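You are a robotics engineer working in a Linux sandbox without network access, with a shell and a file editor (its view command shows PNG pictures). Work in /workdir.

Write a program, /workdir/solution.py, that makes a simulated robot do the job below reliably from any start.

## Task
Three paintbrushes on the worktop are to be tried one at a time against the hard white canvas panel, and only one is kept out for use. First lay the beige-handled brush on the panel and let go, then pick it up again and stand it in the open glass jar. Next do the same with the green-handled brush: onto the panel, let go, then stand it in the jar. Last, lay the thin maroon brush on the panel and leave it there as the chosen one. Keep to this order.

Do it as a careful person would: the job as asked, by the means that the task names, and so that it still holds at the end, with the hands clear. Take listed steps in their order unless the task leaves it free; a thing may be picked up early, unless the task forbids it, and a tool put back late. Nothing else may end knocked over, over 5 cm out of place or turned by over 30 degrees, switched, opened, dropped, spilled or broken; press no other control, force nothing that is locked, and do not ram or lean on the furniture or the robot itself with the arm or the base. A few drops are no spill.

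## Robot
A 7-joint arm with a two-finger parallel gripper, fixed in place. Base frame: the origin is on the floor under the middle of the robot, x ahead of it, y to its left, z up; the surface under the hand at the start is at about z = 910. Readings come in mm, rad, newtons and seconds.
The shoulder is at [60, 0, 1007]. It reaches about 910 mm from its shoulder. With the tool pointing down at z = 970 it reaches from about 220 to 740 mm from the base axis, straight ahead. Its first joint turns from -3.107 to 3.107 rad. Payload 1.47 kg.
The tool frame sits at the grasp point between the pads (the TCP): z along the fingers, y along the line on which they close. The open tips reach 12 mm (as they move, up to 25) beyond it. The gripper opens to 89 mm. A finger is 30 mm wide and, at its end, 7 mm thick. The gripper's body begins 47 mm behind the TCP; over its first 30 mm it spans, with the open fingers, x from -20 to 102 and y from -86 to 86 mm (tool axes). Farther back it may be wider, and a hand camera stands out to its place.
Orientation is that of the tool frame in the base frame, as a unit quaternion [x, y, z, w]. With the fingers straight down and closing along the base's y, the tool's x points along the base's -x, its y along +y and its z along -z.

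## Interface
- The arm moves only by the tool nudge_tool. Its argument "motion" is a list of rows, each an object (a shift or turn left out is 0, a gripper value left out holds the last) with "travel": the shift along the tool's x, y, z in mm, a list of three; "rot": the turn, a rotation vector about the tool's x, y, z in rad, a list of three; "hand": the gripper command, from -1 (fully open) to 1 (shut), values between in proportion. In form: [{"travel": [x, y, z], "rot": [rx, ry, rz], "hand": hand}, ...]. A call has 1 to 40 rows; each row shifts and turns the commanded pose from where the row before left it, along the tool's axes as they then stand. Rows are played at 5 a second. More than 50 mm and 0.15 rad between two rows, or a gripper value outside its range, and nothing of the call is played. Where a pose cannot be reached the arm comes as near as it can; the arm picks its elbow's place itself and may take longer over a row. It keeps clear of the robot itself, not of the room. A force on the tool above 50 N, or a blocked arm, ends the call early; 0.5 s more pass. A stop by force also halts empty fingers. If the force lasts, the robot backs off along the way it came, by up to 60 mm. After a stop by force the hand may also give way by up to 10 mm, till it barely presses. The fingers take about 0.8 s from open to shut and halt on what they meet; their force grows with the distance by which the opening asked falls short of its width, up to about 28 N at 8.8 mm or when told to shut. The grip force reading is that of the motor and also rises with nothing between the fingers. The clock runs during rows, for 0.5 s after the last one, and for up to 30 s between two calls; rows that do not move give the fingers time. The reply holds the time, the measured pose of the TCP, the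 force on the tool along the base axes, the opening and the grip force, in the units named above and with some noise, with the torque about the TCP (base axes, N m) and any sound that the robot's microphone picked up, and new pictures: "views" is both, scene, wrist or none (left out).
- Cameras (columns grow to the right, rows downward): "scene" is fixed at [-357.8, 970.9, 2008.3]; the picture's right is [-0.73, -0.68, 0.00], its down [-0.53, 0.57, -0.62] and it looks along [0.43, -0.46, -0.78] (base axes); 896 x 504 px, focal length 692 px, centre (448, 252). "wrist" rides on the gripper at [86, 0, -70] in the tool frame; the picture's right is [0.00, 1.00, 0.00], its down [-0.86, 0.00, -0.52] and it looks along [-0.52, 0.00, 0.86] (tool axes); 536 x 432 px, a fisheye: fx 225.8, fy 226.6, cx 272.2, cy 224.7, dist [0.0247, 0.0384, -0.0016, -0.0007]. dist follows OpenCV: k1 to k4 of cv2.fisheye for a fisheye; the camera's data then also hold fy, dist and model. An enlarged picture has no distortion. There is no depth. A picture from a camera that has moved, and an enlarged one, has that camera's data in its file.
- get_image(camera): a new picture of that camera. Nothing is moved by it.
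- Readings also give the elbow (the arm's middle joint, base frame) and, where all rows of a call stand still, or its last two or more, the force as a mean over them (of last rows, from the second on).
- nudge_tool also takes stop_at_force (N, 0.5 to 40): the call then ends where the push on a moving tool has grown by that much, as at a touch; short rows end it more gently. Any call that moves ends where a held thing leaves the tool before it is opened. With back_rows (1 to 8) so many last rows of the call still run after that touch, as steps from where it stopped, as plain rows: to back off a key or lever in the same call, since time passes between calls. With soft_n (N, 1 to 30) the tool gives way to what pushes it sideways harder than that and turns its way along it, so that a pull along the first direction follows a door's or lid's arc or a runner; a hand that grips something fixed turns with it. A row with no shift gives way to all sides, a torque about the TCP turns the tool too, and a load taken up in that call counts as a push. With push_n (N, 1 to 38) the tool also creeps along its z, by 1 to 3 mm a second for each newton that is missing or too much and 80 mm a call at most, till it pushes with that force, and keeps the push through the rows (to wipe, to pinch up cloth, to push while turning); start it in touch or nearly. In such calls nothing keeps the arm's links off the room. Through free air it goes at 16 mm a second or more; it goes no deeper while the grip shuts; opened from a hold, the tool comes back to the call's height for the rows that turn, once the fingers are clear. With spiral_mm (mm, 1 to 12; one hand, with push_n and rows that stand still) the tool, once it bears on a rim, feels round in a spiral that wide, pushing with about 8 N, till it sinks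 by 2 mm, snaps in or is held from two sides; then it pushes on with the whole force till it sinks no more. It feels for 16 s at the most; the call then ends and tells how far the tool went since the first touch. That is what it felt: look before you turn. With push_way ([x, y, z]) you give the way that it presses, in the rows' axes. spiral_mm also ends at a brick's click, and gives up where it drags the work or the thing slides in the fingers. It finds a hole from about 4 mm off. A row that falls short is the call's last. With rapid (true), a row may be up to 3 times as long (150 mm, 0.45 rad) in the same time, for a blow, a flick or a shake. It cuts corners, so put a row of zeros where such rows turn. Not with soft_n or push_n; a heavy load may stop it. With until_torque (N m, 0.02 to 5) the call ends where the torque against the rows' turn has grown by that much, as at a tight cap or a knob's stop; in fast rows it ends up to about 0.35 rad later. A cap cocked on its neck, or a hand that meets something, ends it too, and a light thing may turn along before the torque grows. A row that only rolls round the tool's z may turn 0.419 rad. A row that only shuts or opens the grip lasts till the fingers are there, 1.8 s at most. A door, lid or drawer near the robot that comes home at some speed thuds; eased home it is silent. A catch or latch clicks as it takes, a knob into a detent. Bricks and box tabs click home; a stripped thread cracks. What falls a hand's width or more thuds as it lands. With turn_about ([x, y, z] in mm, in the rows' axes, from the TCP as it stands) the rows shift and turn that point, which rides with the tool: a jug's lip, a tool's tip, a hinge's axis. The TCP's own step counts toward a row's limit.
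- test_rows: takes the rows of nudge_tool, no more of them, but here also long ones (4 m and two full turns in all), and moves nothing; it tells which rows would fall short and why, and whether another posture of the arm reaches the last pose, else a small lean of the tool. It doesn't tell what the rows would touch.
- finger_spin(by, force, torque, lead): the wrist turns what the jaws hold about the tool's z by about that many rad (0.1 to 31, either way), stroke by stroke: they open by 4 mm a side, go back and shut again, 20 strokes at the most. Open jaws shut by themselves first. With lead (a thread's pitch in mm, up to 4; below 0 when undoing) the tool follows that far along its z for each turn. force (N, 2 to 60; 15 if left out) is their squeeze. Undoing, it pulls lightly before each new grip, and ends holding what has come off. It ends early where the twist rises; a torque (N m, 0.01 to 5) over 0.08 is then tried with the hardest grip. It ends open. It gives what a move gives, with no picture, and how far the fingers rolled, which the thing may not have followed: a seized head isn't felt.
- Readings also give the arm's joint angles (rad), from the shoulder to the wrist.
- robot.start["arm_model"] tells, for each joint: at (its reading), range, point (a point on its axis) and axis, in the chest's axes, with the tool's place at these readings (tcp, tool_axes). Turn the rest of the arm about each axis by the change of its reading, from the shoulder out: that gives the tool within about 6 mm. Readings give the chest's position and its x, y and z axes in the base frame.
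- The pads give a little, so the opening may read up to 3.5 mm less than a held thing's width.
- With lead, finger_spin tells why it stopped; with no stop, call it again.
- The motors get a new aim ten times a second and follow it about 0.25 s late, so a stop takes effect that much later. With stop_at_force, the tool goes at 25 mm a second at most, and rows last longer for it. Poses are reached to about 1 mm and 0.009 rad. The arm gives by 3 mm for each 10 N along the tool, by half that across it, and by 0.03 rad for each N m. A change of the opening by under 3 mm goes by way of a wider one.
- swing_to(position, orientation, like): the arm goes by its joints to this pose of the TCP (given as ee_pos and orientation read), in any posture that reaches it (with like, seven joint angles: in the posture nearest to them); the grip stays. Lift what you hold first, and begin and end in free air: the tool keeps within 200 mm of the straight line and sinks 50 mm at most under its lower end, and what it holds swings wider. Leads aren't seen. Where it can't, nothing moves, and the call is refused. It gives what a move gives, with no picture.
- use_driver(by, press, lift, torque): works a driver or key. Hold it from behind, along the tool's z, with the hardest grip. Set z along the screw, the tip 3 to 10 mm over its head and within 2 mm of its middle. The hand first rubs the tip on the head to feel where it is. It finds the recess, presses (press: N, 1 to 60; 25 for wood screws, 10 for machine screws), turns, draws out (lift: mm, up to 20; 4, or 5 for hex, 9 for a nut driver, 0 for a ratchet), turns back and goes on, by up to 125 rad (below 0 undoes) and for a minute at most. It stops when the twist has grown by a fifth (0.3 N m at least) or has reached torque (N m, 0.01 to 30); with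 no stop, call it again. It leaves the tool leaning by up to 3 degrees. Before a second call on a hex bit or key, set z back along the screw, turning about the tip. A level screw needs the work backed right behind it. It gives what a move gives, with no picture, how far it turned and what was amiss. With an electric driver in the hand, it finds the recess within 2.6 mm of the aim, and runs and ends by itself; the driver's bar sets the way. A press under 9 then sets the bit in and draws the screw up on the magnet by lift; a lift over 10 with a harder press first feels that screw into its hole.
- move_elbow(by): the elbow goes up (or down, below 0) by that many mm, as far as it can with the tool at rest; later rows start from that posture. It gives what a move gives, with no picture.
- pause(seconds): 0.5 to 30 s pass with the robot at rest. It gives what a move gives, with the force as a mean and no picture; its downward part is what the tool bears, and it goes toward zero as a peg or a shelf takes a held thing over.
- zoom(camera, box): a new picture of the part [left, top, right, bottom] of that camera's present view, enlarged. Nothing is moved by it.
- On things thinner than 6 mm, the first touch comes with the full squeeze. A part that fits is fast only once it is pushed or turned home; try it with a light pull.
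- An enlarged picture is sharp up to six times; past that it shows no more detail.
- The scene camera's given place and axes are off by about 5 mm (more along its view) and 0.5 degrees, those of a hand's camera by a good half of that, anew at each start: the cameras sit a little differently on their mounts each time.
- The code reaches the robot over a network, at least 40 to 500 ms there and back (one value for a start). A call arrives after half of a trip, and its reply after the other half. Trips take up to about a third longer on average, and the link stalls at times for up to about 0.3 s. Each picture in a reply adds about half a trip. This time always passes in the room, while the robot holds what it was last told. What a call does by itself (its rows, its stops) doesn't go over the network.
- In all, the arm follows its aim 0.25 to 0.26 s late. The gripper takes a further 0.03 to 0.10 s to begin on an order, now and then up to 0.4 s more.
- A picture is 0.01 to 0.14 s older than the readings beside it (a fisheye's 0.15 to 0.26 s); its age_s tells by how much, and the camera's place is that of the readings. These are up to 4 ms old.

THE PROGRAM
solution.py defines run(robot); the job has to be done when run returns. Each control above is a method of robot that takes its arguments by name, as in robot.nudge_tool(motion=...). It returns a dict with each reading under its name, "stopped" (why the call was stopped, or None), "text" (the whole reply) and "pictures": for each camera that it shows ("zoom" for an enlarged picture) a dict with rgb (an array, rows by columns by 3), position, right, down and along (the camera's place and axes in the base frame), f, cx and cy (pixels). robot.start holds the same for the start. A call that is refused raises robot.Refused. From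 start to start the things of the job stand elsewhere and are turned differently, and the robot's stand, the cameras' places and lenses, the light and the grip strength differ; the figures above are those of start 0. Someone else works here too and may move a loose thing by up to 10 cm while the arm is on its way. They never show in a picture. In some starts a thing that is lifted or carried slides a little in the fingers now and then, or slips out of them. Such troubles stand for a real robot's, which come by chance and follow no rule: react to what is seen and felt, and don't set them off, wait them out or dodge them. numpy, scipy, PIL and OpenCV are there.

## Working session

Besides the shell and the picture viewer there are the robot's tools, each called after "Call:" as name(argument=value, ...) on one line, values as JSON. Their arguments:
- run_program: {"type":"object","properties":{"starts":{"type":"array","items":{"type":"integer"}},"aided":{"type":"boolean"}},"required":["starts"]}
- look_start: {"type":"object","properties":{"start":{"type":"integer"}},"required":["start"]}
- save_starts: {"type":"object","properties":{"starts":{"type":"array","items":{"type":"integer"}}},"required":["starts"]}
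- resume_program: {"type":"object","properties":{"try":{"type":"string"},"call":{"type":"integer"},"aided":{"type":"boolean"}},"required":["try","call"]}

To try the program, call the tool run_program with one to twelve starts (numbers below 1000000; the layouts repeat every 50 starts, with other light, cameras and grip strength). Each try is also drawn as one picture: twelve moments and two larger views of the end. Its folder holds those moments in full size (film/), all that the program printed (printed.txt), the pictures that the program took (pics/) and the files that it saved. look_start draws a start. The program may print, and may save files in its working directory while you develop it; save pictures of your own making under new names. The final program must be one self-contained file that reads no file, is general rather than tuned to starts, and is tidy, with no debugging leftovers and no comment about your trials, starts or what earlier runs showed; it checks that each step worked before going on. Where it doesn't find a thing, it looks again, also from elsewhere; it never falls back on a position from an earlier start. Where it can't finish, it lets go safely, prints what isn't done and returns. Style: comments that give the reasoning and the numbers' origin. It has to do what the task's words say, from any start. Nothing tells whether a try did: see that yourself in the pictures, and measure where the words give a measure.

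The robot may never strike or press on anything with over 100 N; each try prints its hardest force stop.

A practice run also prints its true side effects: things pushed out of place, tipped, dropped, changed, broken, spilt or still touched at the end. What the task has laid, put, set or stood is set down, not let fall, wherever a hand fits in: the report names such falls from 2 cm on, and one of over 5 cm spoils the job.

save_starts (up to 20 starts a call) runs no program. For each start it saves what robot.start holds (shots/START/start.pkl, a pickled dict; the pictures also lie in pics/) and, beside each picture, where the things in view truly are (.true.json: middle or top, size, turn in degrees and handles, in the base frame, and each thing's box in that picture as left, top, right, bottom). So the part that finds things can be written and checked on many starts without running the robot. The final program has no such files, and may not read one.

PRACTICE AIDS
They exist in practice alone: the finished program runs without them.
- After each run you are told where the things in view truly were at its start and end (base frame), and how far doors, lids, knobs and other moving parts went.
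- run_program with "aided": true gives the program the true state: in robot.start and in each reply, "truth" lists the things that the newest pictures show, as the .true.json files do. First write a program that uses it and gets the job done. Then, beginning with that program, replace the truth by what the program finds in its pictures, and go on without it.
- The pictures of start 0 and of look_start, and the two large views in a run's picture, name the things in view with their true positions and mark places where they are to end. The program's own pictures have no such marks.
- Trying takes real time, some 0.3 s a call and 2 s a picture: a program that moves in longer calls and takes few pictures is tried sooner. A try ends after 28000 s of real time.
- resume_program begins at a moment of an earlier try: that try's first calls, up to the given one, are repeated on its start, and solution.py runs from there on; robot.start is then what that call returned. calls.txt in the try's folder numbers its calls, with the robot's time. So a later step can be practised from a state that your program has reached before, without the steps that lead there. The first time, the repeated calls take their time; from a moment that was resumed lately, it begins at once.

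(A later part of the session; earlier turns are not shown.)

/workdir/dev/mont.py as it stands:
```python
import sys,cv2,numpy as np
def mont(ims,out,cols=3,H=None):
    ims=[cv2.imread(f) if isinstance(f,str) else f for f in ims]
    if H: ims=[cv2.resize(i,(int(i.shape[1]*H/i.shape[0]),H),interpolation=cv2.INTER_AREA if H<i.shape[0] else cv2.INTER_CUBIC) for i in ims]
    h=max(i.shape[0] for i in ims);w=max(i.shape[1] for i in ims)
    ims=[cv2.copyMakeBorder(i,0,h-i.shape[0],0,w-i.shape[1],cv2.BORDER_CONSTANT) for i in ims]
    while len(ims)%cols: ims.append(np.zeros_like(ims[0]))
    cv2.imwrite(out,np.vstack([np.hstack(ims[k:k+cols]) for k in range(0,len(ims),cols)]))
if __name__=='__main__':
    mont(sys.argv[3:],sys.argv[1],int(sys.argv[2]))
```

View /workdir/dev/m.png

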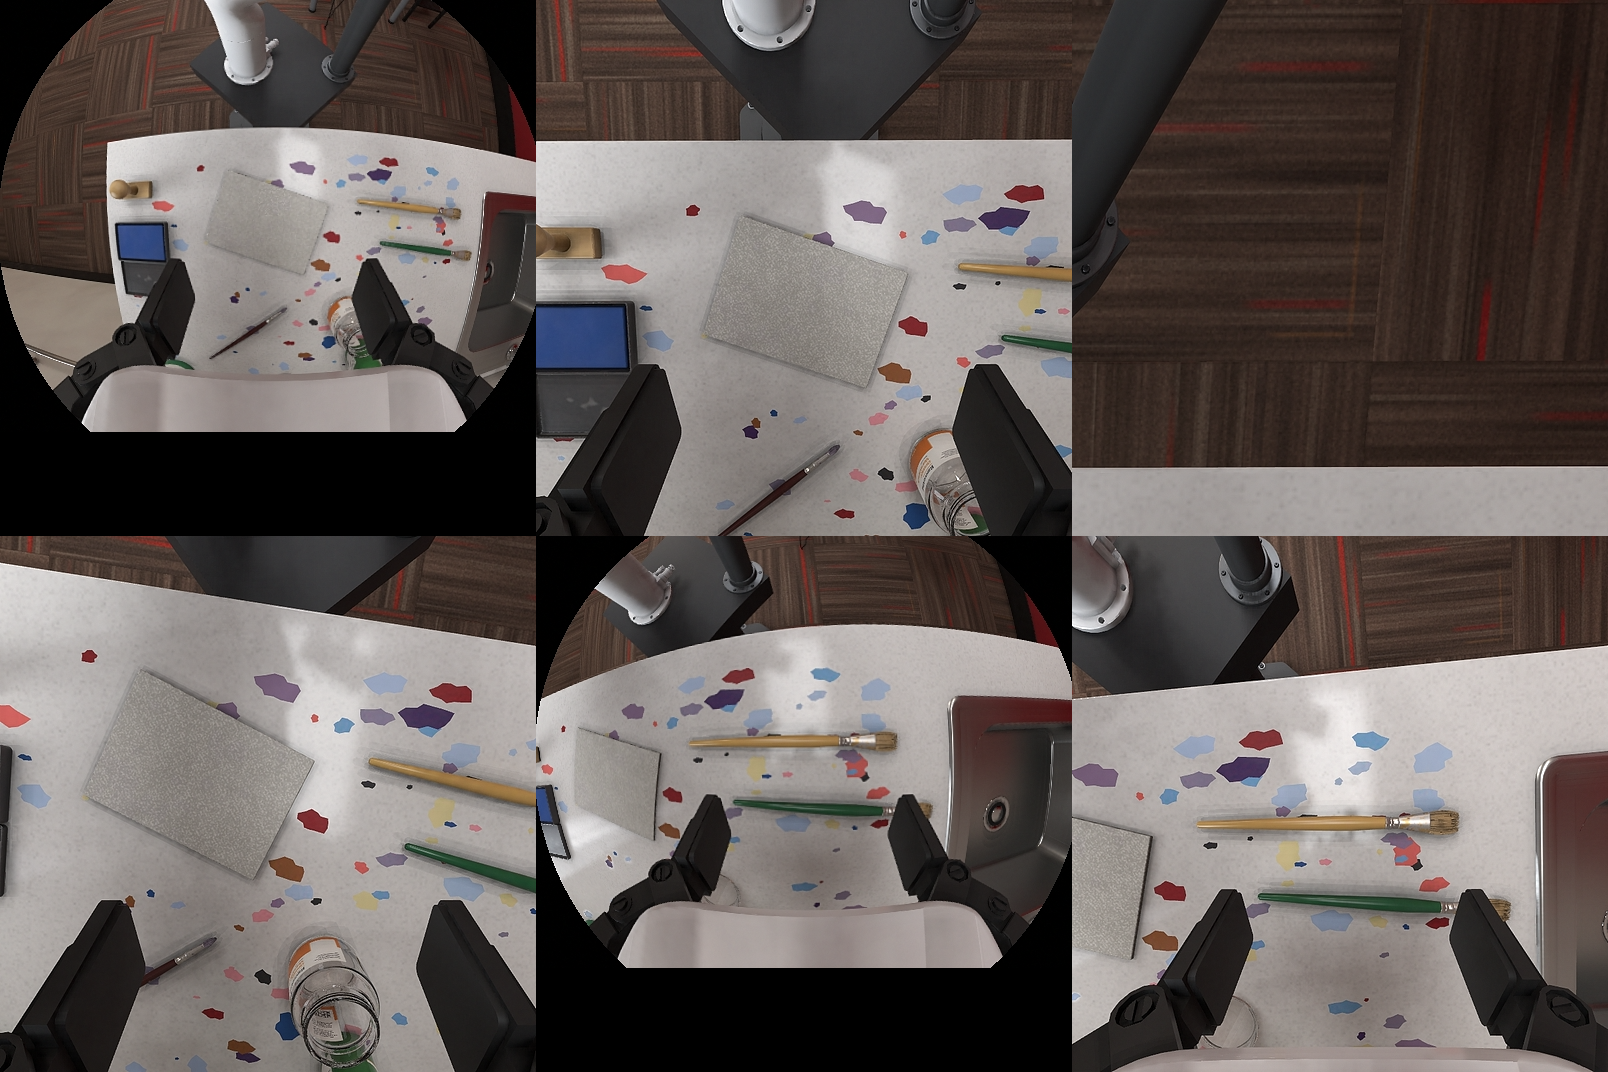

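View /workdir/dev/m2.png

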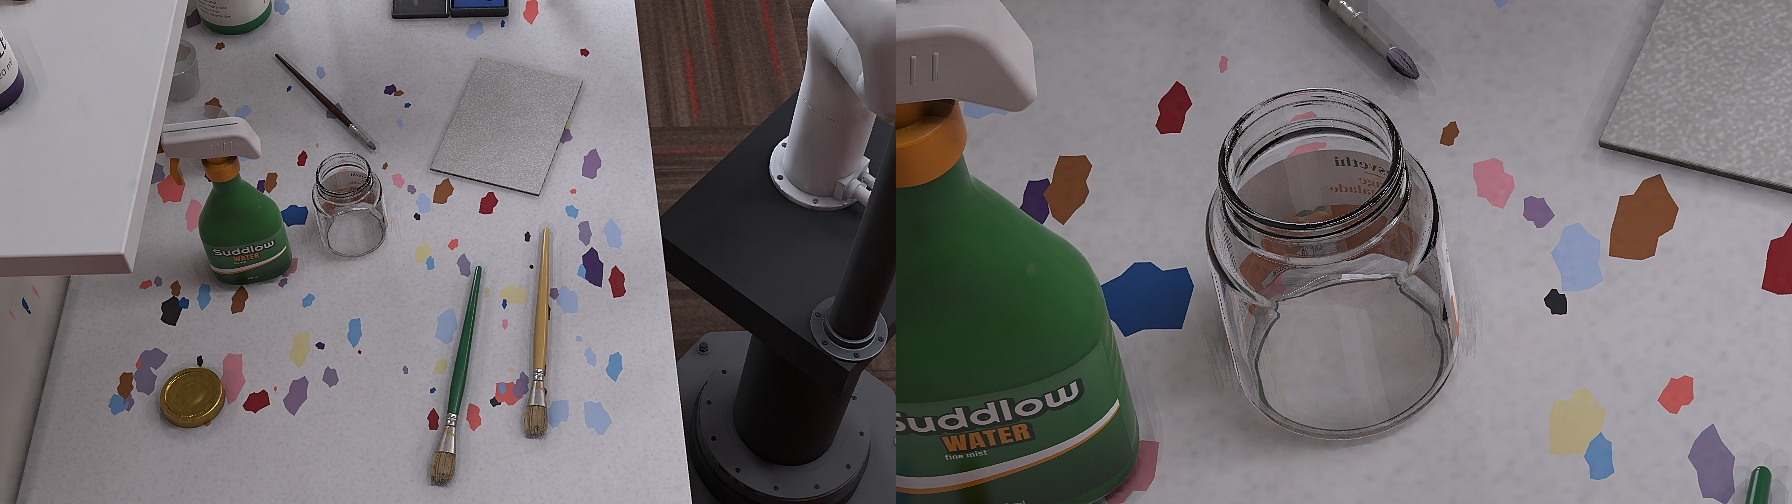

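```bash
cd /workdir; cat > dev/geo.py <<'E'
import numpy as np,cv2,pickle,json
def project(pic,P):
    d=np.asarray(P,float)-pic['position']
    x,y,z=d@pic['right'],d@pic['down'],d@pic['along']
    if pic.get('model')=='fisheye':
        r=np.hypot(x,y)+1e-9;t=np.arctan2(r,z);k=pic['dist'];t2=t*t
        s=t*(1+t2*(k[0]+t2*(k[1]+t2*(k[2]+t2*k[3]))))/r
        return np.stack([pic['cx']+pic['f']*s*x,pic['cy']+pic['fy']*s*y],-1)
    z=np.where(z>1,z,np.nan)
    return np.stack([pic['cx']+pic['f']*x/z,pic['cy']+pic['f']*y/z],-1)
def ray(pic,uv):
    u,v=uv
    if pic.get('model')=='fisheye':
        x,y=cv2.fisheye.undistortPoints(np.array([[[u,v]]],float),np.array([[pic['f'],0,pic['cx']],[0,pic['fy'],pic['cy']],[0,0,1]]),np.array(pic['dist']))[0,0]
    else: x,y=(u-pic['cx'])/pic['f'],(v-pic['cy'])/pic['f']
    d=pic['right']*x+pic['down']*y+pic['along'];return d/np.linalg.norm(d)
def onplane(pic,uv,z):
    d=ray(pic,uv);return pic['position']+d*(z-pic['position'][2])/d[2]
def tri(obs):
    A=np.zeros((3,3));b=np.zeros(3)
    for p,d in obs:
        M=np.eye(3)-np.outer(d,d);A+=M;b+=M@p
    return np.linalg.solve(A,b)
def ortho(pic,o,ex,ey,w,h,res):
    gx,gy=np.meshgrid(np.arange(int(w/res))*res,np.arange(int(h/res))*res)
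    P=o+gx[...,None]*ex+gy[...,None]*ey
    uv=np.nan_to_num(project(pic,P),nan=-9).astype(np.float32)
    return cv2.remap(pic['rgb'],uv[...,0],uv[...,1],cv2.INTER_LINEAR)
def load(i): return pickle.load(open(f'/workdir/shots/{i}/start.pkl','rb'))
def truth(i):
    t=json.load(open(f'/workdir/shots/{i}/pics/000_scene.true.json'))['things']
    t+=json.load(open(f'/workdir/shots/{i}/pics/000_wrist.true.json'))['things']
    return t
def room(i):
    "origin at the stamp; u along the worktop toward the sink, n toward the wall"
    for x in truth(i):
        if x['name']=='rubber stamp':
            a=np.radians(x['yaw']+90);n=np.array([np.cos(a),np.sin(a),0]);u=np.array([-n[1],n[0],0])
            return np.array([*x['centre'][:2],0]),u,n
E
cat > dev/t1.py <<'E'
import sys;sys.path.insert(0,'dev')
from geo import *;from mont import mont
ims=[]
for i in range(20):
    r=room(i)
    if r is None: print(i,'no stamp');continue
    o,u,n=r
    d=load(i)
    print(i,'yaw',round(np.degrees(np.arctan2(n[1],n[0]))),'base',np.round([-o@u,-o@n]),'ee',np.round([(d['ee_pos']-o)@u,(d['ee_pos']-o)@n]),end=' ')
    seen=set()
    for x in truth(i):
        c=np.array(x.get('centre',x.get('top')))-o
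        k=(x['name'],round(c@u),round(c@n))
        if k in seen or 'trigger' in k[0] or 'head' in k[0] or 'stamp' in k[0] or 'glass' in k[0] or 'drawer' in k[0]: continue
        seen.add(k);print(k[0].split()[-1][:6],k[1:],end=' ')
    print()
    if i in (0,2,4,6,11,14):
        im=ortho(d['pictures']['scene'],o+[0,0,910]-200*u-200*n,u,n,1400,800,2.)[:,:,::-1].copy()
        for k in range(0,1400,100): cv2.line(im,(k//2,0),(k//2,400),(0,255,255) if k==200 else (0,120,0),1)
        for k in range(0,800,100): cv2.line(im,(0,k//2),(700,k//2),(0,255,255) if k==200 else (0,120,0),1)
        ims.append(im)
mont(ims,'dev/m.png',2)
E
python3 dev/t1.py
```

```text
0 yaw 45 base [ 225. -378.] ee [ 97. -84.] paintb (507, 33) panel (234, 62) jar (380, 228) paintb (552, 114) paintb (193, 275) pad (4, 130) 
1 yaw 45 base [ 275. -428.] ee [342.   8.] paintb (452, -53) panel (216, 43) jar (621, 255) paintb (434, 122) paintb (208, 225) mister (420, 341) cup (270, 356) 
2 yaw 45 base [ 225. -429.] ee [210.  34.] paintb (521, -71) panel (214, 13) jar (612, 187) paintb (559, 57) paintb (252, 200) pad (5, 129) pump (81, 320) cup (311, 320) mister (420, 339) cup (206, 371) 
3 yaw 45 base [ 225. -429.] ee [134.  25.] paintb (494, 42) panel (228, 103) paintb (495, 136) paintb (173, 292) pad (5, 129) pump (40, 393) 
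4 yaw 0 base [ 175. -378.] ee [266.  10.] paintb (514, -55) panel (215, 4) paintb (543, 62) paintb (205, 230) pad (5, 130) mister (420, 340) cup (318, 320) pump (88, 320) 
5 no stamp
6 yaw 45 base [ 175. -478.] ee [  60. -179.] paintb (363, 17) panel (199, 0) jar (487, 218) paintb (524, 90) paintb (245, 163) pad (6, 130) 
7 no stamp
8 yaw 45 base [ 175. -378.] ee [101.  50.] paintb (564, 13) panel (242, 18) jar (518, 175) paintb (495, 99) paintb (192, 180) pad (5, 129) pump (40, 356) cup (269, 357) cup (164, 409) 
9 no stamp
10 yaw 45 base [ 225. -478.] ee [154.  13.] paintb (559, -28) panel (284, 62) jar (528, 39) paintb (654, 145) paintb (337, 261) pad (5, 129) pump (104, 320) cup (334, 320) cup (229, 372) 
11 yaw 45 base [ 274. -478.] ee [292. -87.] paintb (573, 11) panel (240, 23) jar (590, 246) paintb (462, 62) paintb (188, 221) 
12 no stamp
13 yaw 45 base [ 225. -478.] ee [ 93. -90.] paintb (456, -35) panel (179, -21) jar (585, 226) paintb (495, 151) paintb (323, 240) pad (5, 129) 
14 yaw 45 base [ 275. -428.] ee [ 161. -128.] paintb (402, -14) panel (177, 7) jar (374, 233) paintb (501, 35) paintb (214, 173) pad (5, 129) 
15 no stamp
16 no stamp
17 no stamp
18 yaw 45 base [ 225. -429.] ee [260. -26.] paintb (440, -68) panel (215, -24) paintb (514, 54) paintb (186, 187) pad (5, 129) cup (270, 288) 
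19 no stamp
```

View /workdir/dev/m.png

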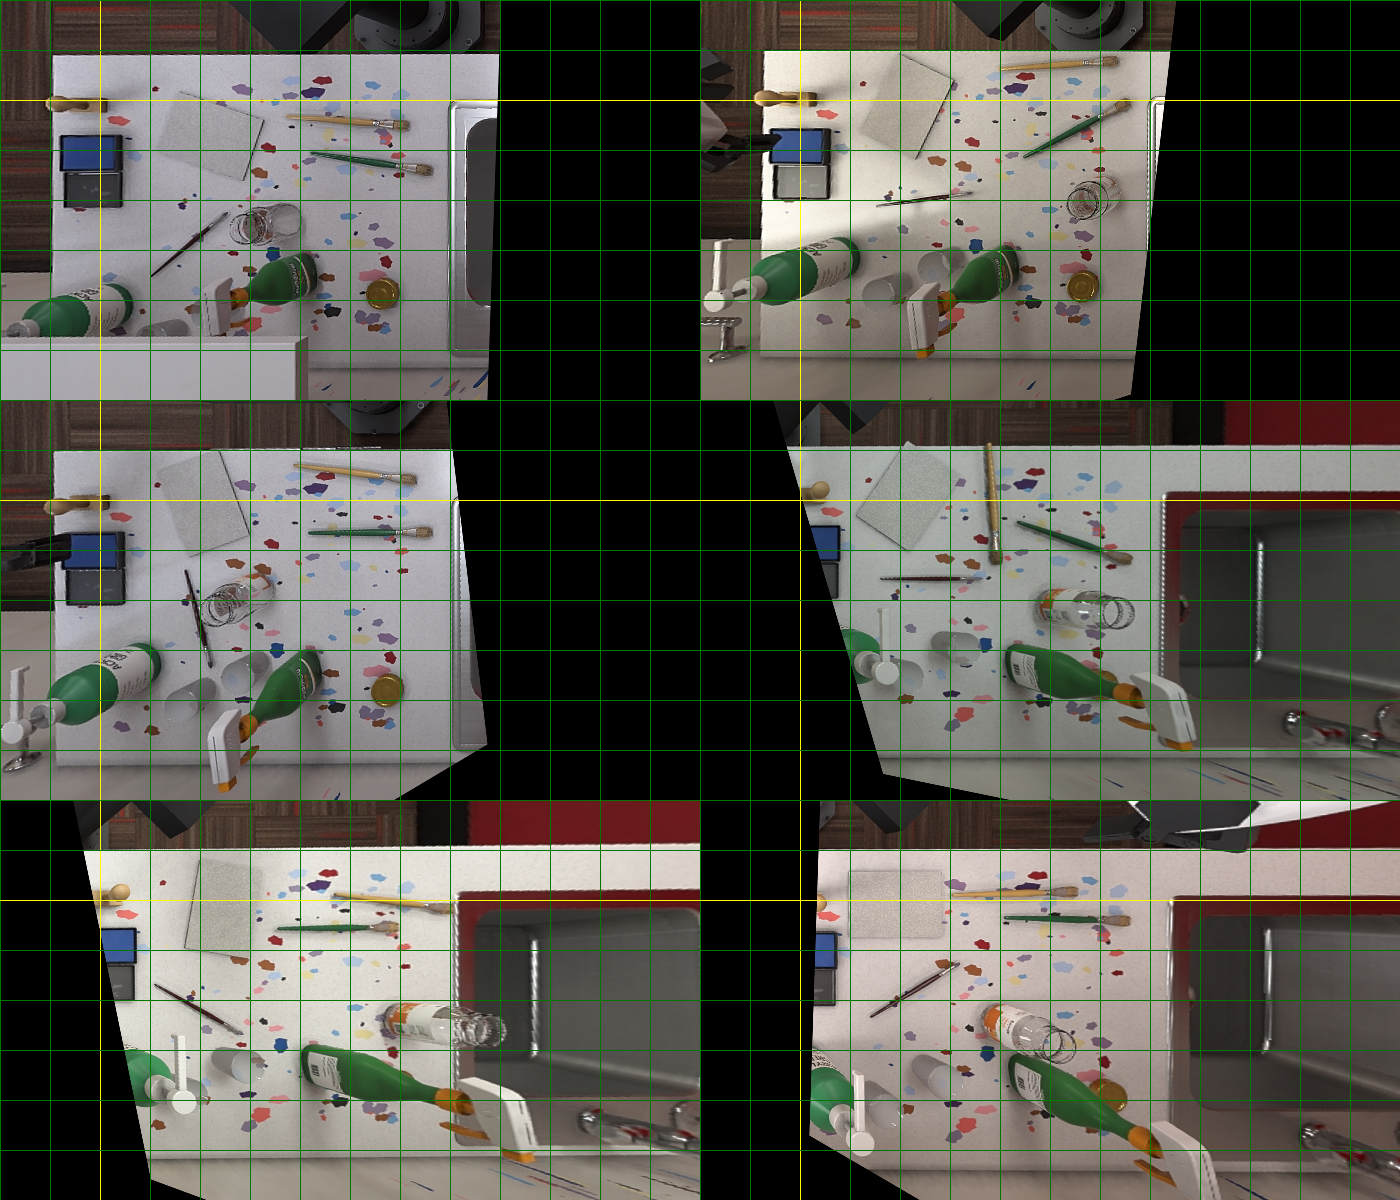

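```bash
cd /workdir; cat > dev/t2.py <<'E'
import sys;sys.path.insert(0,'dev')
from geo import *
def R(i,uv,fr=None):
    o,u,n=fr or room(i);p=load(i)['pictures']['scene'];M=np.array([u,n,[0,0,1]])
    return M@(p['position']-o),M@ray(p,uv)
def frame(mister):
    n=np.array([1,1,0])/2**.5;u=np.array([-1,1,0])/2**.5
    return np.array([*mister,0])-420*u-340*n,u,n
print('shelf sink-side top corner',tri([R(0,(216,303)),R(10,(186,114))]),tri([R(0,(216,303)),R(10,(186,114)),R(19,(80,205),frame((441,646)))]))
print('lower',tri([R(0,(214,316)),R(10,(183,131)),R(19,(74,238),frame((441,646)))]))
for i,uv in((11,(838,137)),):
    p,d=R(i,uv);print(p,d,[p+d*(z-p[2])/d[2] for z in (1380,1400,1420)])
E
python3 dev/t2.py
cat > solution.py <<'E'
import numpy as np, pickle, time
from scipy.spatial.transform import Rotation as Rot
def run(robot):
    S={'r':robot.start}
    log=[]
    def keep(r,tag):
        r=dict(r);r['tag']=tag;log.append(r)
        if 'ee_pos' in r:
            S['r']=r;print(tag,r['ee_pos'],r['stopped'],r['joint angles'],r['elbow'],r['time_s'],r['opening'],r['force'])
        return r
    def pose():
        r=S['r']; return np.array(r['ee_pos']),Rot.from_quat(r['orientation']).as_matrix()
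    def go(p,R,hand=None,still=0,**k):
        p0,R0=pose()
        rv=Rot.from_matrix(R0.T@R).as_rotvec()
        n=int(max(1,np.ceil(max(np.linalg.norm(p-p0)/30,np.linalg.norm(rv)/0.12))))
        rows=[];Rc=R0
        for i in range(n):
            row={'travel':(Rc.T@(p-p0)/n).tolist(),'rot':(rv/n).tolist()}
            if hand is not None: row['hand']=hand
            rows.append(row);Rc=Rc@Rot.from_rotvec(rv/n).as_matrix()
        rows+=[{}]*still
        return keep(robot.nudge_tool(motion=rows,**k),'go %s'%np.round(p))
    def down(yaw,pitch=0):
        return Rot.from_euler('z',yaw,degrees=True).as_matrix()@np.diag([-1.,1,-1])@Rot.from_euler('y',pitch,degrees=True).as_matrix()
    def swing(p,R,like=None):
        k={'like':like} if like is not None else {}
        try: return keep(robot.swing_to(position=list(map(float,p)),orientation=Rot.from_matrix(R).as_quat().tolist(),**k),'swing %s'%np.round(p))
        except robot.Refused as e: print('refused',e)
    def zoom_tcp(w,off=0):
        p,R=pose();c=robot.start['pictures']['scene'];d=p-off*R[:,2]-c['position'];u=c['cx']+c['f']*d@c['right']/(d@c['along']);v=c['cy']+c['f']*d@c['down']/(d@c['along'])
        h=w*504/896;u=np.clip(u,w/2,896-w/2);v=np.clip(v,h/2,504-h/2)
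        z=dict(robot.zoom(camera='scene',box=[u-w/2,v-h/2,u+w/2,v+h/2]));z['state']={k:v for k,v in S['r'].items() if k!='pictures'};keep(z,'zoom')
    r=swing([280,380,1185],down(225,25),[0.9,0,0,1.2,0,0.8,0]);print(r['text'])
    keep(robot.pause(seconds=1),'pause')
    for k in range(3): keep(robot.nudge_tool(motion=[{}]*3),'still')
    keep(robot.nudge_tool(motion=[{'travel':[0,0,40]}]*2),'fast')
    keep(robot.nudge_tool(motion=[{}]*3),'still')
    keep(robot.nudge_tool(motion=[{'travel':[0,0,-40]}]*2),'fast')
    keep(robot.nudge_tool(motion=[{}]*3),'still')
    swing([280,380,1185],down(225,25),[1.5,0.2,-0.8,1.2,0.3,0.8,0])
    for k in range(2): keep(robot.nudge_tool(motion=[{}]*5),'still')
    for k in range(3):
        keep(robot.nudge_tool(motion=[{'travel':[0,0,20]}]*3),'fw')
        keep(robot.nudge_tool(motion=[{'travel':[0,0,-20]}]*3),'bk')
    swing([200,420,1060],down(225,0),[0.9,0,0,1.2,0,0.8,0])
    zoom_tcp(400,100)
    for yaw,hand in((135,-1),(135,0.7),(225,0.7),(315,0.7),(315,0.2)):
        go(np.array([200,420,1000.]),down(yaw,0),hand=hand,still=4)
        zoom_tcp(330,70)
        keep(robot.get_image(camera='wrist'),'w')
    keep(robot.get_image(camera='scene'),'s')
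    for h in (-0.5,0,0.3,0.5,1,0.2): keep(robot.nudge_tool(motion=[{'hand':h}]),'hand %s'%h)
    swing([130,520,1160],down(80,-60),[1.2,0.2,0,1.,0,-0.2,-2.9])
    zoom_tcp(450,150);keep(robot.get_image(camera='wrist'),'w')
    go(np.array([130,520,1060.]),down(80,-60))
    zoom_tcp(450,150)
    pickle.dump(log,open('log.pkl','wb'))
E
```

```text
shelf sink-side top corner [ 743.97798587  280.86059013 1408.3888517 ] [ 743.6039758   280.16765079 1404.53256185]
lower [ 749.16619834  285.60471102 1389.18313002]
[-332.55231919  126.3599818  1533.3       ] [ 0.8410714   0.39647981 -0.36797101] [array([  17.84551648,  291.53700249, 1380.        ]), array([ -27.86848687,  269.98748903, 1400.        ]), array([ -73.58249022,  248.43797557, 1420.        ])]
```

Call:
run_program(starts=[1])

```text
start 1: the program ran to its end; ended at 55 s after 47 calls; force stops 0; side effects: none; picture: runs/004_start1/film.png
truly, at the start (base frame, mm): flat paintbrush middle [140.0, 390.0, 917.0], turned 161.0 degrees; small canvas panel middle [375.0, 291.0, 912.0], turned -135.0 degrees; brush jar top [238.0, 727.0, 914.0], turned -155.0 degrees; flat paintbrush middle [276.0, 501.0, 917.0], turned 158.0 degrees; short maroon paintbrush middle [509.0, 414.0, 914.0], turned -76.0 degrees; water mister trigger middle [458.0, 671.0, 1090.0], turned to -0.0 degrees (shut 0.0, open 20.0); water mister middle [441.0, 646.0, 1022.0], turned -125.0 degrees; rubber stamp middle [497.0, 108.0, 949.0], turned -45.0 degrees; mixing cup middle [558.0, 551.0, 936.0], turned 135.0 degrees
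truly, at the end (base frame, mm): flat paintbrush middle [140.0, 390.0, 917.0], turned 161.0 degrees; small canvas panel middle [375.0, 291.0, 912.0], turned -135.0 degrees; brush jar top [238.0, 727.0, 914.0], turned -155.0 degrees; flat paintbrush middle [276.0, 501.0, 917.0], turned 158.0 degrees; short maroon paintbrush middle [509.0, 414.0, 914.0], turned -76.0 degrees; glass jar middle [238.0, 727.0, 961.0], turned -155.0 degrees; water mister middle [441.0, 646.0, 1022.0], turned -125.0 degrees; water mister trigger middle [458.0, 671.0, 1090.0], turned to -0.0 degrees (shut 0.0, open 20.0); lid middle [354.0, 778.0, 917.0], turned 135.0 degrees; top sink unit drawer middle [430.0, 383.0, 787.0], slid to 0.0 (shut 0.0, open 475.0); mixing cup middle [558.0, 551.0, 936.0], turned 135.0 degrees
truly, parts that move: water mister trigger turns from 0 (shut) to 20 (open) degrees: -0 at the start, -0 to -0 on the way, -0 at the end; top sink unit drawer slides from 0 (shut) to 475 (open) mm: 0 at the start, 0 to 0 on the way, 0 at the end; green paint pump head slides from 0 (shut) to 20 (open) mm: -0 at the start, -0 to -0 on the way, -0 at the end; second sink unit drawer slides from 0 (shut) to 475 (open) mm: 0 at the start, 0 to 0 on the way, 0 at the end
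7, -0.401, 1.061, 0.543] [89.2, -72.1, 1291.8] 22.5 88.8 [0.3, -0.5, 0.5]
bk [280.1, 379.1, 1184.9] None [1.665, -0.471, -0.396, 1.967, -0.403, 1.232, 0.553] [88.9, -87.6, 1287.8] 23.7 88.8 [0.3, -0.2, 0.6]
fw [297.2, 398.4, 1131.7] None [1.642, -0.414, -0.44, 2.075, -0.4, 1.061, 0.546] [88.2, -74.7, 1295.5] 24.8 88.8 [-0.1, -0.7, -0.3]
bk [279.2, 380.2, 1186.3] None [1.66, -0.468, -0.389, 1.962, -0.398, 1.236, 0.552] [87.3, -85.0, 1288.9] 26.0 88.8 [-0.1, -0.1, -1.1]
swing [ 200  420 1060] [199.8, 420.2, 1060.0] None [1.047, -0.126, 0.188, 1.908, 0.023, 1.36, 0.445] [55.3, 16.2, 1302.5] 27.5 88.8 [-0.3, -1.1, -0.7]
go [ 200.  420. 1000.] [200.3, 419.8, 999.4] None [0.932, -0.119, 0.298, 2.075, 0.044, 1.175, 2.0] [56.0, 22.4, 1304.8] 31.9 88.8 [-0.1, -0.4, -0.3]
go [ 200.  420. 1000.] [199.7, 420.3, 1000.0] None [0.934, -0.112, 0.302, 2.063, 0.038, 1.19, 2.004] [55.5, 20.3, 1305.1] 33.6 13.5 [-0.9, -0.4, 0.0]
go [ 200.  420. 1000.] [200.2, 420.4, 1000.1] None [0.983, -0.11, 0.257, 2.061, 0.024, 1.189, 0.44] [58.9, 22.8, 1303.6] 38.0 13.5 [0.2, 0.1, 0.3]
go [ 200.  420. 1000.] [199.7, 420.3, 1000.2] None [1.035, -0.117, 0.204, 2.072, 0.026, 1.178, -1.127] [57.7, 19.3, 1302.1] 42.3 13.5 [0.1, 0.2, -1.4]
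go [ 200.  420. 1000.] [199.7, 420.3, 1000.2] None [1.035, -0.117, 0.204, 2.072, 0.026, 1.178, -1.127] [57.7, 19.3, 1302.1] 44.0 35.7 [-1.1, -0.3, 0.6]
hand -0.5 [199.7, 420.4, 1000.2] None [1.035, -0.108, 0.206, 2.061, 0.023, 1.189, -1.126] [60.3, 22.7, 1304.0] 45.4 66.8 [-0.6, 0.4, 1.2]
hand 0 [199.7, 420.4, 1000.2] None [1.035, -0.108, 0.206, 2.061, 0.023, 1.189, -1.126] [60.3, 22.7, 1304.0] 46.6 44.8 [0.3, 0.6, -0.7]
hand 0.3 [199.7, 420.4, 1000.2] None [1.035, -0.108, 0.206, 2.061, 0.023, 1.189, -1.126] [60.3, 22.7, 1304.0] 47.6 30.8 [0.2, 0.0, 0.1]
hand 0.5 [199.7, 420.4, 1000.2] None [1.035, -0.108, 0.206, 2.061, 0.023, 1.189, -1.126] [60.3, 22.7, 1304.0] 48.5 22.6 [0.4, -0.1, 0.7]
hand 1 [199.7, 420.4, 1000.2] None [1.035, -0.108, 0.206, 2.061, 0.023, 1.189, -1.126] [60.3, 22.7, 1304.0] 49.9 0.1 [-0.4, -0.9, -0.5]
hand 0.2 [199.7, 420.4, 1000.2] None [1.035, -0.108, 0.206, 2.061, 0.023, 1.189, -1.126] [60.3, 22.7, 1304.0] 51.1 36.0 [1.0, 0.3, -0.1]
swing [ 130  520 1160] [129.3, 519.8, 1159.6] None [2.267, -0.565, -0.764, 2.316, -1.23, 0.363, -2.185] [167.5, -71.2, 1277.5] 53.2 36.0 [0.5, -0.4, -0.3]
go [ 130.  520. 1060.] [130.1, 519.2, 1060.0] None [2.176, -0.36, -0.831, 2.363, -1.845, 0.124, -1.527] [130.9, -35.2, 1292.7] 54.8 36.0 [0.5, 0.1, 1.1]
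```

```bash
cd /workdir; head -42 runs/004_start1/printed.txt; ls runs/004_start1/pics | grep png | tr '\n' ' '; cd runs/004_start1/pics; python3 ../../../dev/mont.py ../../../dev/m.png 2 $(ls *zoom.png)
```

```text
swing [ 280  380 1185] [280.3, 380.0, 1185.2] None [0.972, -0.426, 0.105, 1.979, -0.087, 1.164, 0.311] [15.0, -56.5, 1294.1] 3.6 88.8 [0.0, 0.1, 0.0]
time_s: 3.6
ee_pos: [280.3, 380.0, 1185.2]
orientation: [0.902, 0.373, 0.202, -0.083]
force: [0.0, 0.1, 0.0]
ft_torque: [-0.03, -0.04, 0.0]
opening: 88.8
gripper_force: 0.0
joint angles: [0.972, -0.426, 0.105, 1.979, -0.087, 1.164, 0.311]
elbow: [15.0, -56.5, 1294.1]
chest position: [0.1, -0.0, 1006.9]
chest axes: [[1.0, 0.0, 0.0], [0.0, 1.0, 0.0], [0.0, 0.0, 1.0]]
pause [280.3, 380.1, 1184.9] None [0.972, -0.424, 0.105, 1.979, -0.087, 1.164, 0.309] [15.0, -56.5, 1294.1] 5.1 88.8 [-1.2, -0.4, -0.4]
still [280.3, 380.1, 1185.0] None [0.972, -0.424, 0.105, 1.979, -0.087, 1.164, 0.309] [15.0, -56.5, 1294.1] 6.3 88.8 [0.5, -1.0, -0.5]
still [280.3, 380.1, 1185.0] None [0.972, -0.424, 0.105, 1.979, -0.087, 1.164, 0.309] [15.0, -56.5, 1294.1] 7.5 88.8 [-0.1, -0.5, -0.2]
still [280.3, 380.1, 1185.0] None [0.972, -0.424, 0.105, 1.979, -0.087, 1.164, 0.309] [15.0, -56.5, 1294.1] 8.6 88.8 [-0.2, 1.2, -0.3]
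fast [305.1, 402.7, 1113.2] None [0.949, -0.349, 0.105, 2.124, -0.098, 0.942, 0.312] [26.6, -35.9, 1302.6] 9.6 88.8 [1.3, 0.2, 0.2]
still [305.1, 402.5, 1112.7] None [0.949, -0.351, 0.105, 2.128, -0.098, 0.941, 0.312] [26.7, -38.5, 1300.5] 10.7 88.8 [-0.3, -0.1, 0.3]
fast [280.7, 378.8, 1182.8] None [0.949, -0.429, 0.119, 1.99, -0.077, 1.157, 0.3] [10.5, -56.2, 1295.0] 12.5 88.8 [0.1, -0.3, 0.1]
still [280.7, 378.9, 1184.4] None [0.949, -0.429, 0.119, 1.984, -0.077, 1.162, 0.298] [10.5, -56.2, 1295.0] 14.4 88.8 [0.0, 0.6, 0.8]
swing [ 280  380 1185] [279.9, 380.1, 1185.1] None [1.674, -0.468, -0.401, 1.963, -0.405, 1.236, 0.555] [89.7, -85.1, 1288.9] 15.9 88.8 [0.8, 0.3, -0.7]
still [279.7, 380.1, 1185.3] None [1.67, -0.468, -0.4, 1.963, -0.405, 1.234, 0.555] [89.7, -85.1, 1288.9] 17.5 88.8 [-0.5, -1.2, -0.1]
still [279.7, 380.1, 1185.3] None [1.67, -0.468, -0.398, 1.963, -0.405, 1.234, 0.555] [89.7, -85.1, 1288.9] 19.0 88.8 [-0.2, -0.8, -1.0]
fw [297.9, 397.2, 1131.1] None [1.644, -0.419, -0.445, 2.08, -0.403, 1.061, 0.546] [87.3, -75.1, 1295.6] 20.2 88.8 [0.0, -0.4, 0.6]
bk [279.0, 378.8, 1186.4] None [1.67, -0.473, -0.396, 1.963, -0.405, 1.237, 0.555] [88.9, -88.8, 1289.5] 21.4 88.8 [-0.3, -0.4, 0.1]
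fw [299.2, 397.6, 1131.6] None [1.644, -0.415, -0.447, 2.077, -0.401, 1.061, 0.543] [89.2, -72.1, 1291.8] 22.5 88.8 [0.3, -0.5, 0.5]
bk [280.1, 379.1, 1184.9] None [1.665, -0.471, -0.396, 1.967, -0.403, 1.232, 0.553] [88.9, -87.6, 1287.8] 23.7 88.8 [0.3, -0.2, 0.6]
fw [297.2, 398.4, 1131.7] None [1.642, -0.414, -0.44, 2.075, -0.4, 1.061, 0.546] [88.2, -74.7, 1295.5] 24.8 88.8 [-0.1, -0.7, -0.3]
bk [279.2, 380.2, 1186.3] None [1.66, -0.468, -0.389, 1.962, -0.398, 1.236, 0.552] [87.3, -85.0, 1288.9] 26.0 88.8 [-0.1, -0.1, -1.1]
swing [ 200  420 1060] [199.8, 420.2, 1060.0] None [1.047, -0.126, 0.188, 1.908, 0.023, 1.36, 0.445] [55.3, 16.2, 1302.5] 27.5 88.8 [-0.3, -1.1, -0.7]
go [ 200.  420. 1000.] [200.3, 419.8, 999.4] None [0.932, -0.119, 0.298, 2.075, 0.044, 1.175, 2.0] [56.0, 22.4, 1304.8] 31.9 88.8 [-0.1, -0.4, -0.3]
go [ 200.  420. 1000.] [199.7, 420.3, 1000.0] None [0.934, -0.112, 0.302, 2.063, 0.038, 1.19, 2.004] [55.5, 20.3, 1305.1] 33.6 13.5 [-0.9, -0.4, 0.0]
go [ 200.  420. 1000.] [200.2, 420.4, 1000.1] None [0.983, -0.11, 0.257, 2.061, 0.024, 1.189, 0.44] [58.9, 22.8, 1303.6] 38.0 13.5 [0.2, 0.1, 0.3]
go [ 200.  420. 1000.] [199.7, 420.3, 1000.2] None [1.035, -0.117, 0.204, 2.072, 0.026, 1.178, -1.127] [57.7, 19.3, 1302.1] 42.3 13.5 [0.1, 0.2, -1.4]
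go [ 200.  420. 1000.] [199.7, 420.3, 1000.2] None [1.035, -0.117, 0.204, 2.072, 0.026, 1.178, -1.127] [57.7, 19.3, 1302.1] 44.0 35.7 [-1.1, -0.3, 0.6]
hand -0.5 [199.7, 420.4, 1000.2] None [1.035, -0.108, 0.206, 2.061, 0.023, 1.189, -1.126] [60.3, 22.7, 1304.0] 45.4 66.8 [-0.6, 0.4, 1.2]
hand 0 [199.7, 420.4, 1000.2] None [1.035, -0.108, 0.206, 2.061, 0.023, 1.189, -1.126] [60.3, 22.7, 1304.0] 46.6 44.8 [0.3, 0.6, -0.7]
hand 0.3 [199.7, 420.4, 1000.2] None [1.035, -0.108, 0.206, 2.061, 0.023, 1.189, -1.126] [60.3, 22.7, 1304.0] 47.6 30.8 [0.2, 0.0, 0.1]
hand 0.5 [199.7, 420.4, 1000.2] None [1.035, -0.108, 0.206, 2.061, 0.023, 1.189, -1.126] [60.3, 22.7, 1304.0] 48.5 22.6 [0.4, -0.1, 0.7]
hand 1 [199.7, 420.4, 1000.2] None [1.035, -0.108, 0.206, 2.061, 0.023, 1.189, -1.126] [60.3, 22.7, 1304.0] 49.9 0.1 [-0.4, -0.9, -0.5]
hand 0.2 [199.7, 420.4, 1000.2] None [1.035, -0.108, 0.206, 2.061, 0.023, 1.189, -1.126] [60.3, 22.7, 1304.0] 51.1 36.0 [1.0, 0.3, -0.1]
swing [ 130  520 1160] [129.3, 519.8, 1159.6] None [2.267, -0.565, -0.764, 2.316, -1.23, 0.363, -2.185] [167.5, -71.2, 1277.5] 53.2 36.0 [0.5, -0.4, -0.3]
000_scene.png 000_wrist.png 025_zoom.png 027_zoom.png 028_wrist.png 031_zoom.png 032_wrist.png 034_zoom.png 035_wrist.png 038_zoom.png 039_wrist.png 041_zoom.png 042_wrist.png 043_scene.png 052_zoom.png 053_wrist.png 055_zoom.png 
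```

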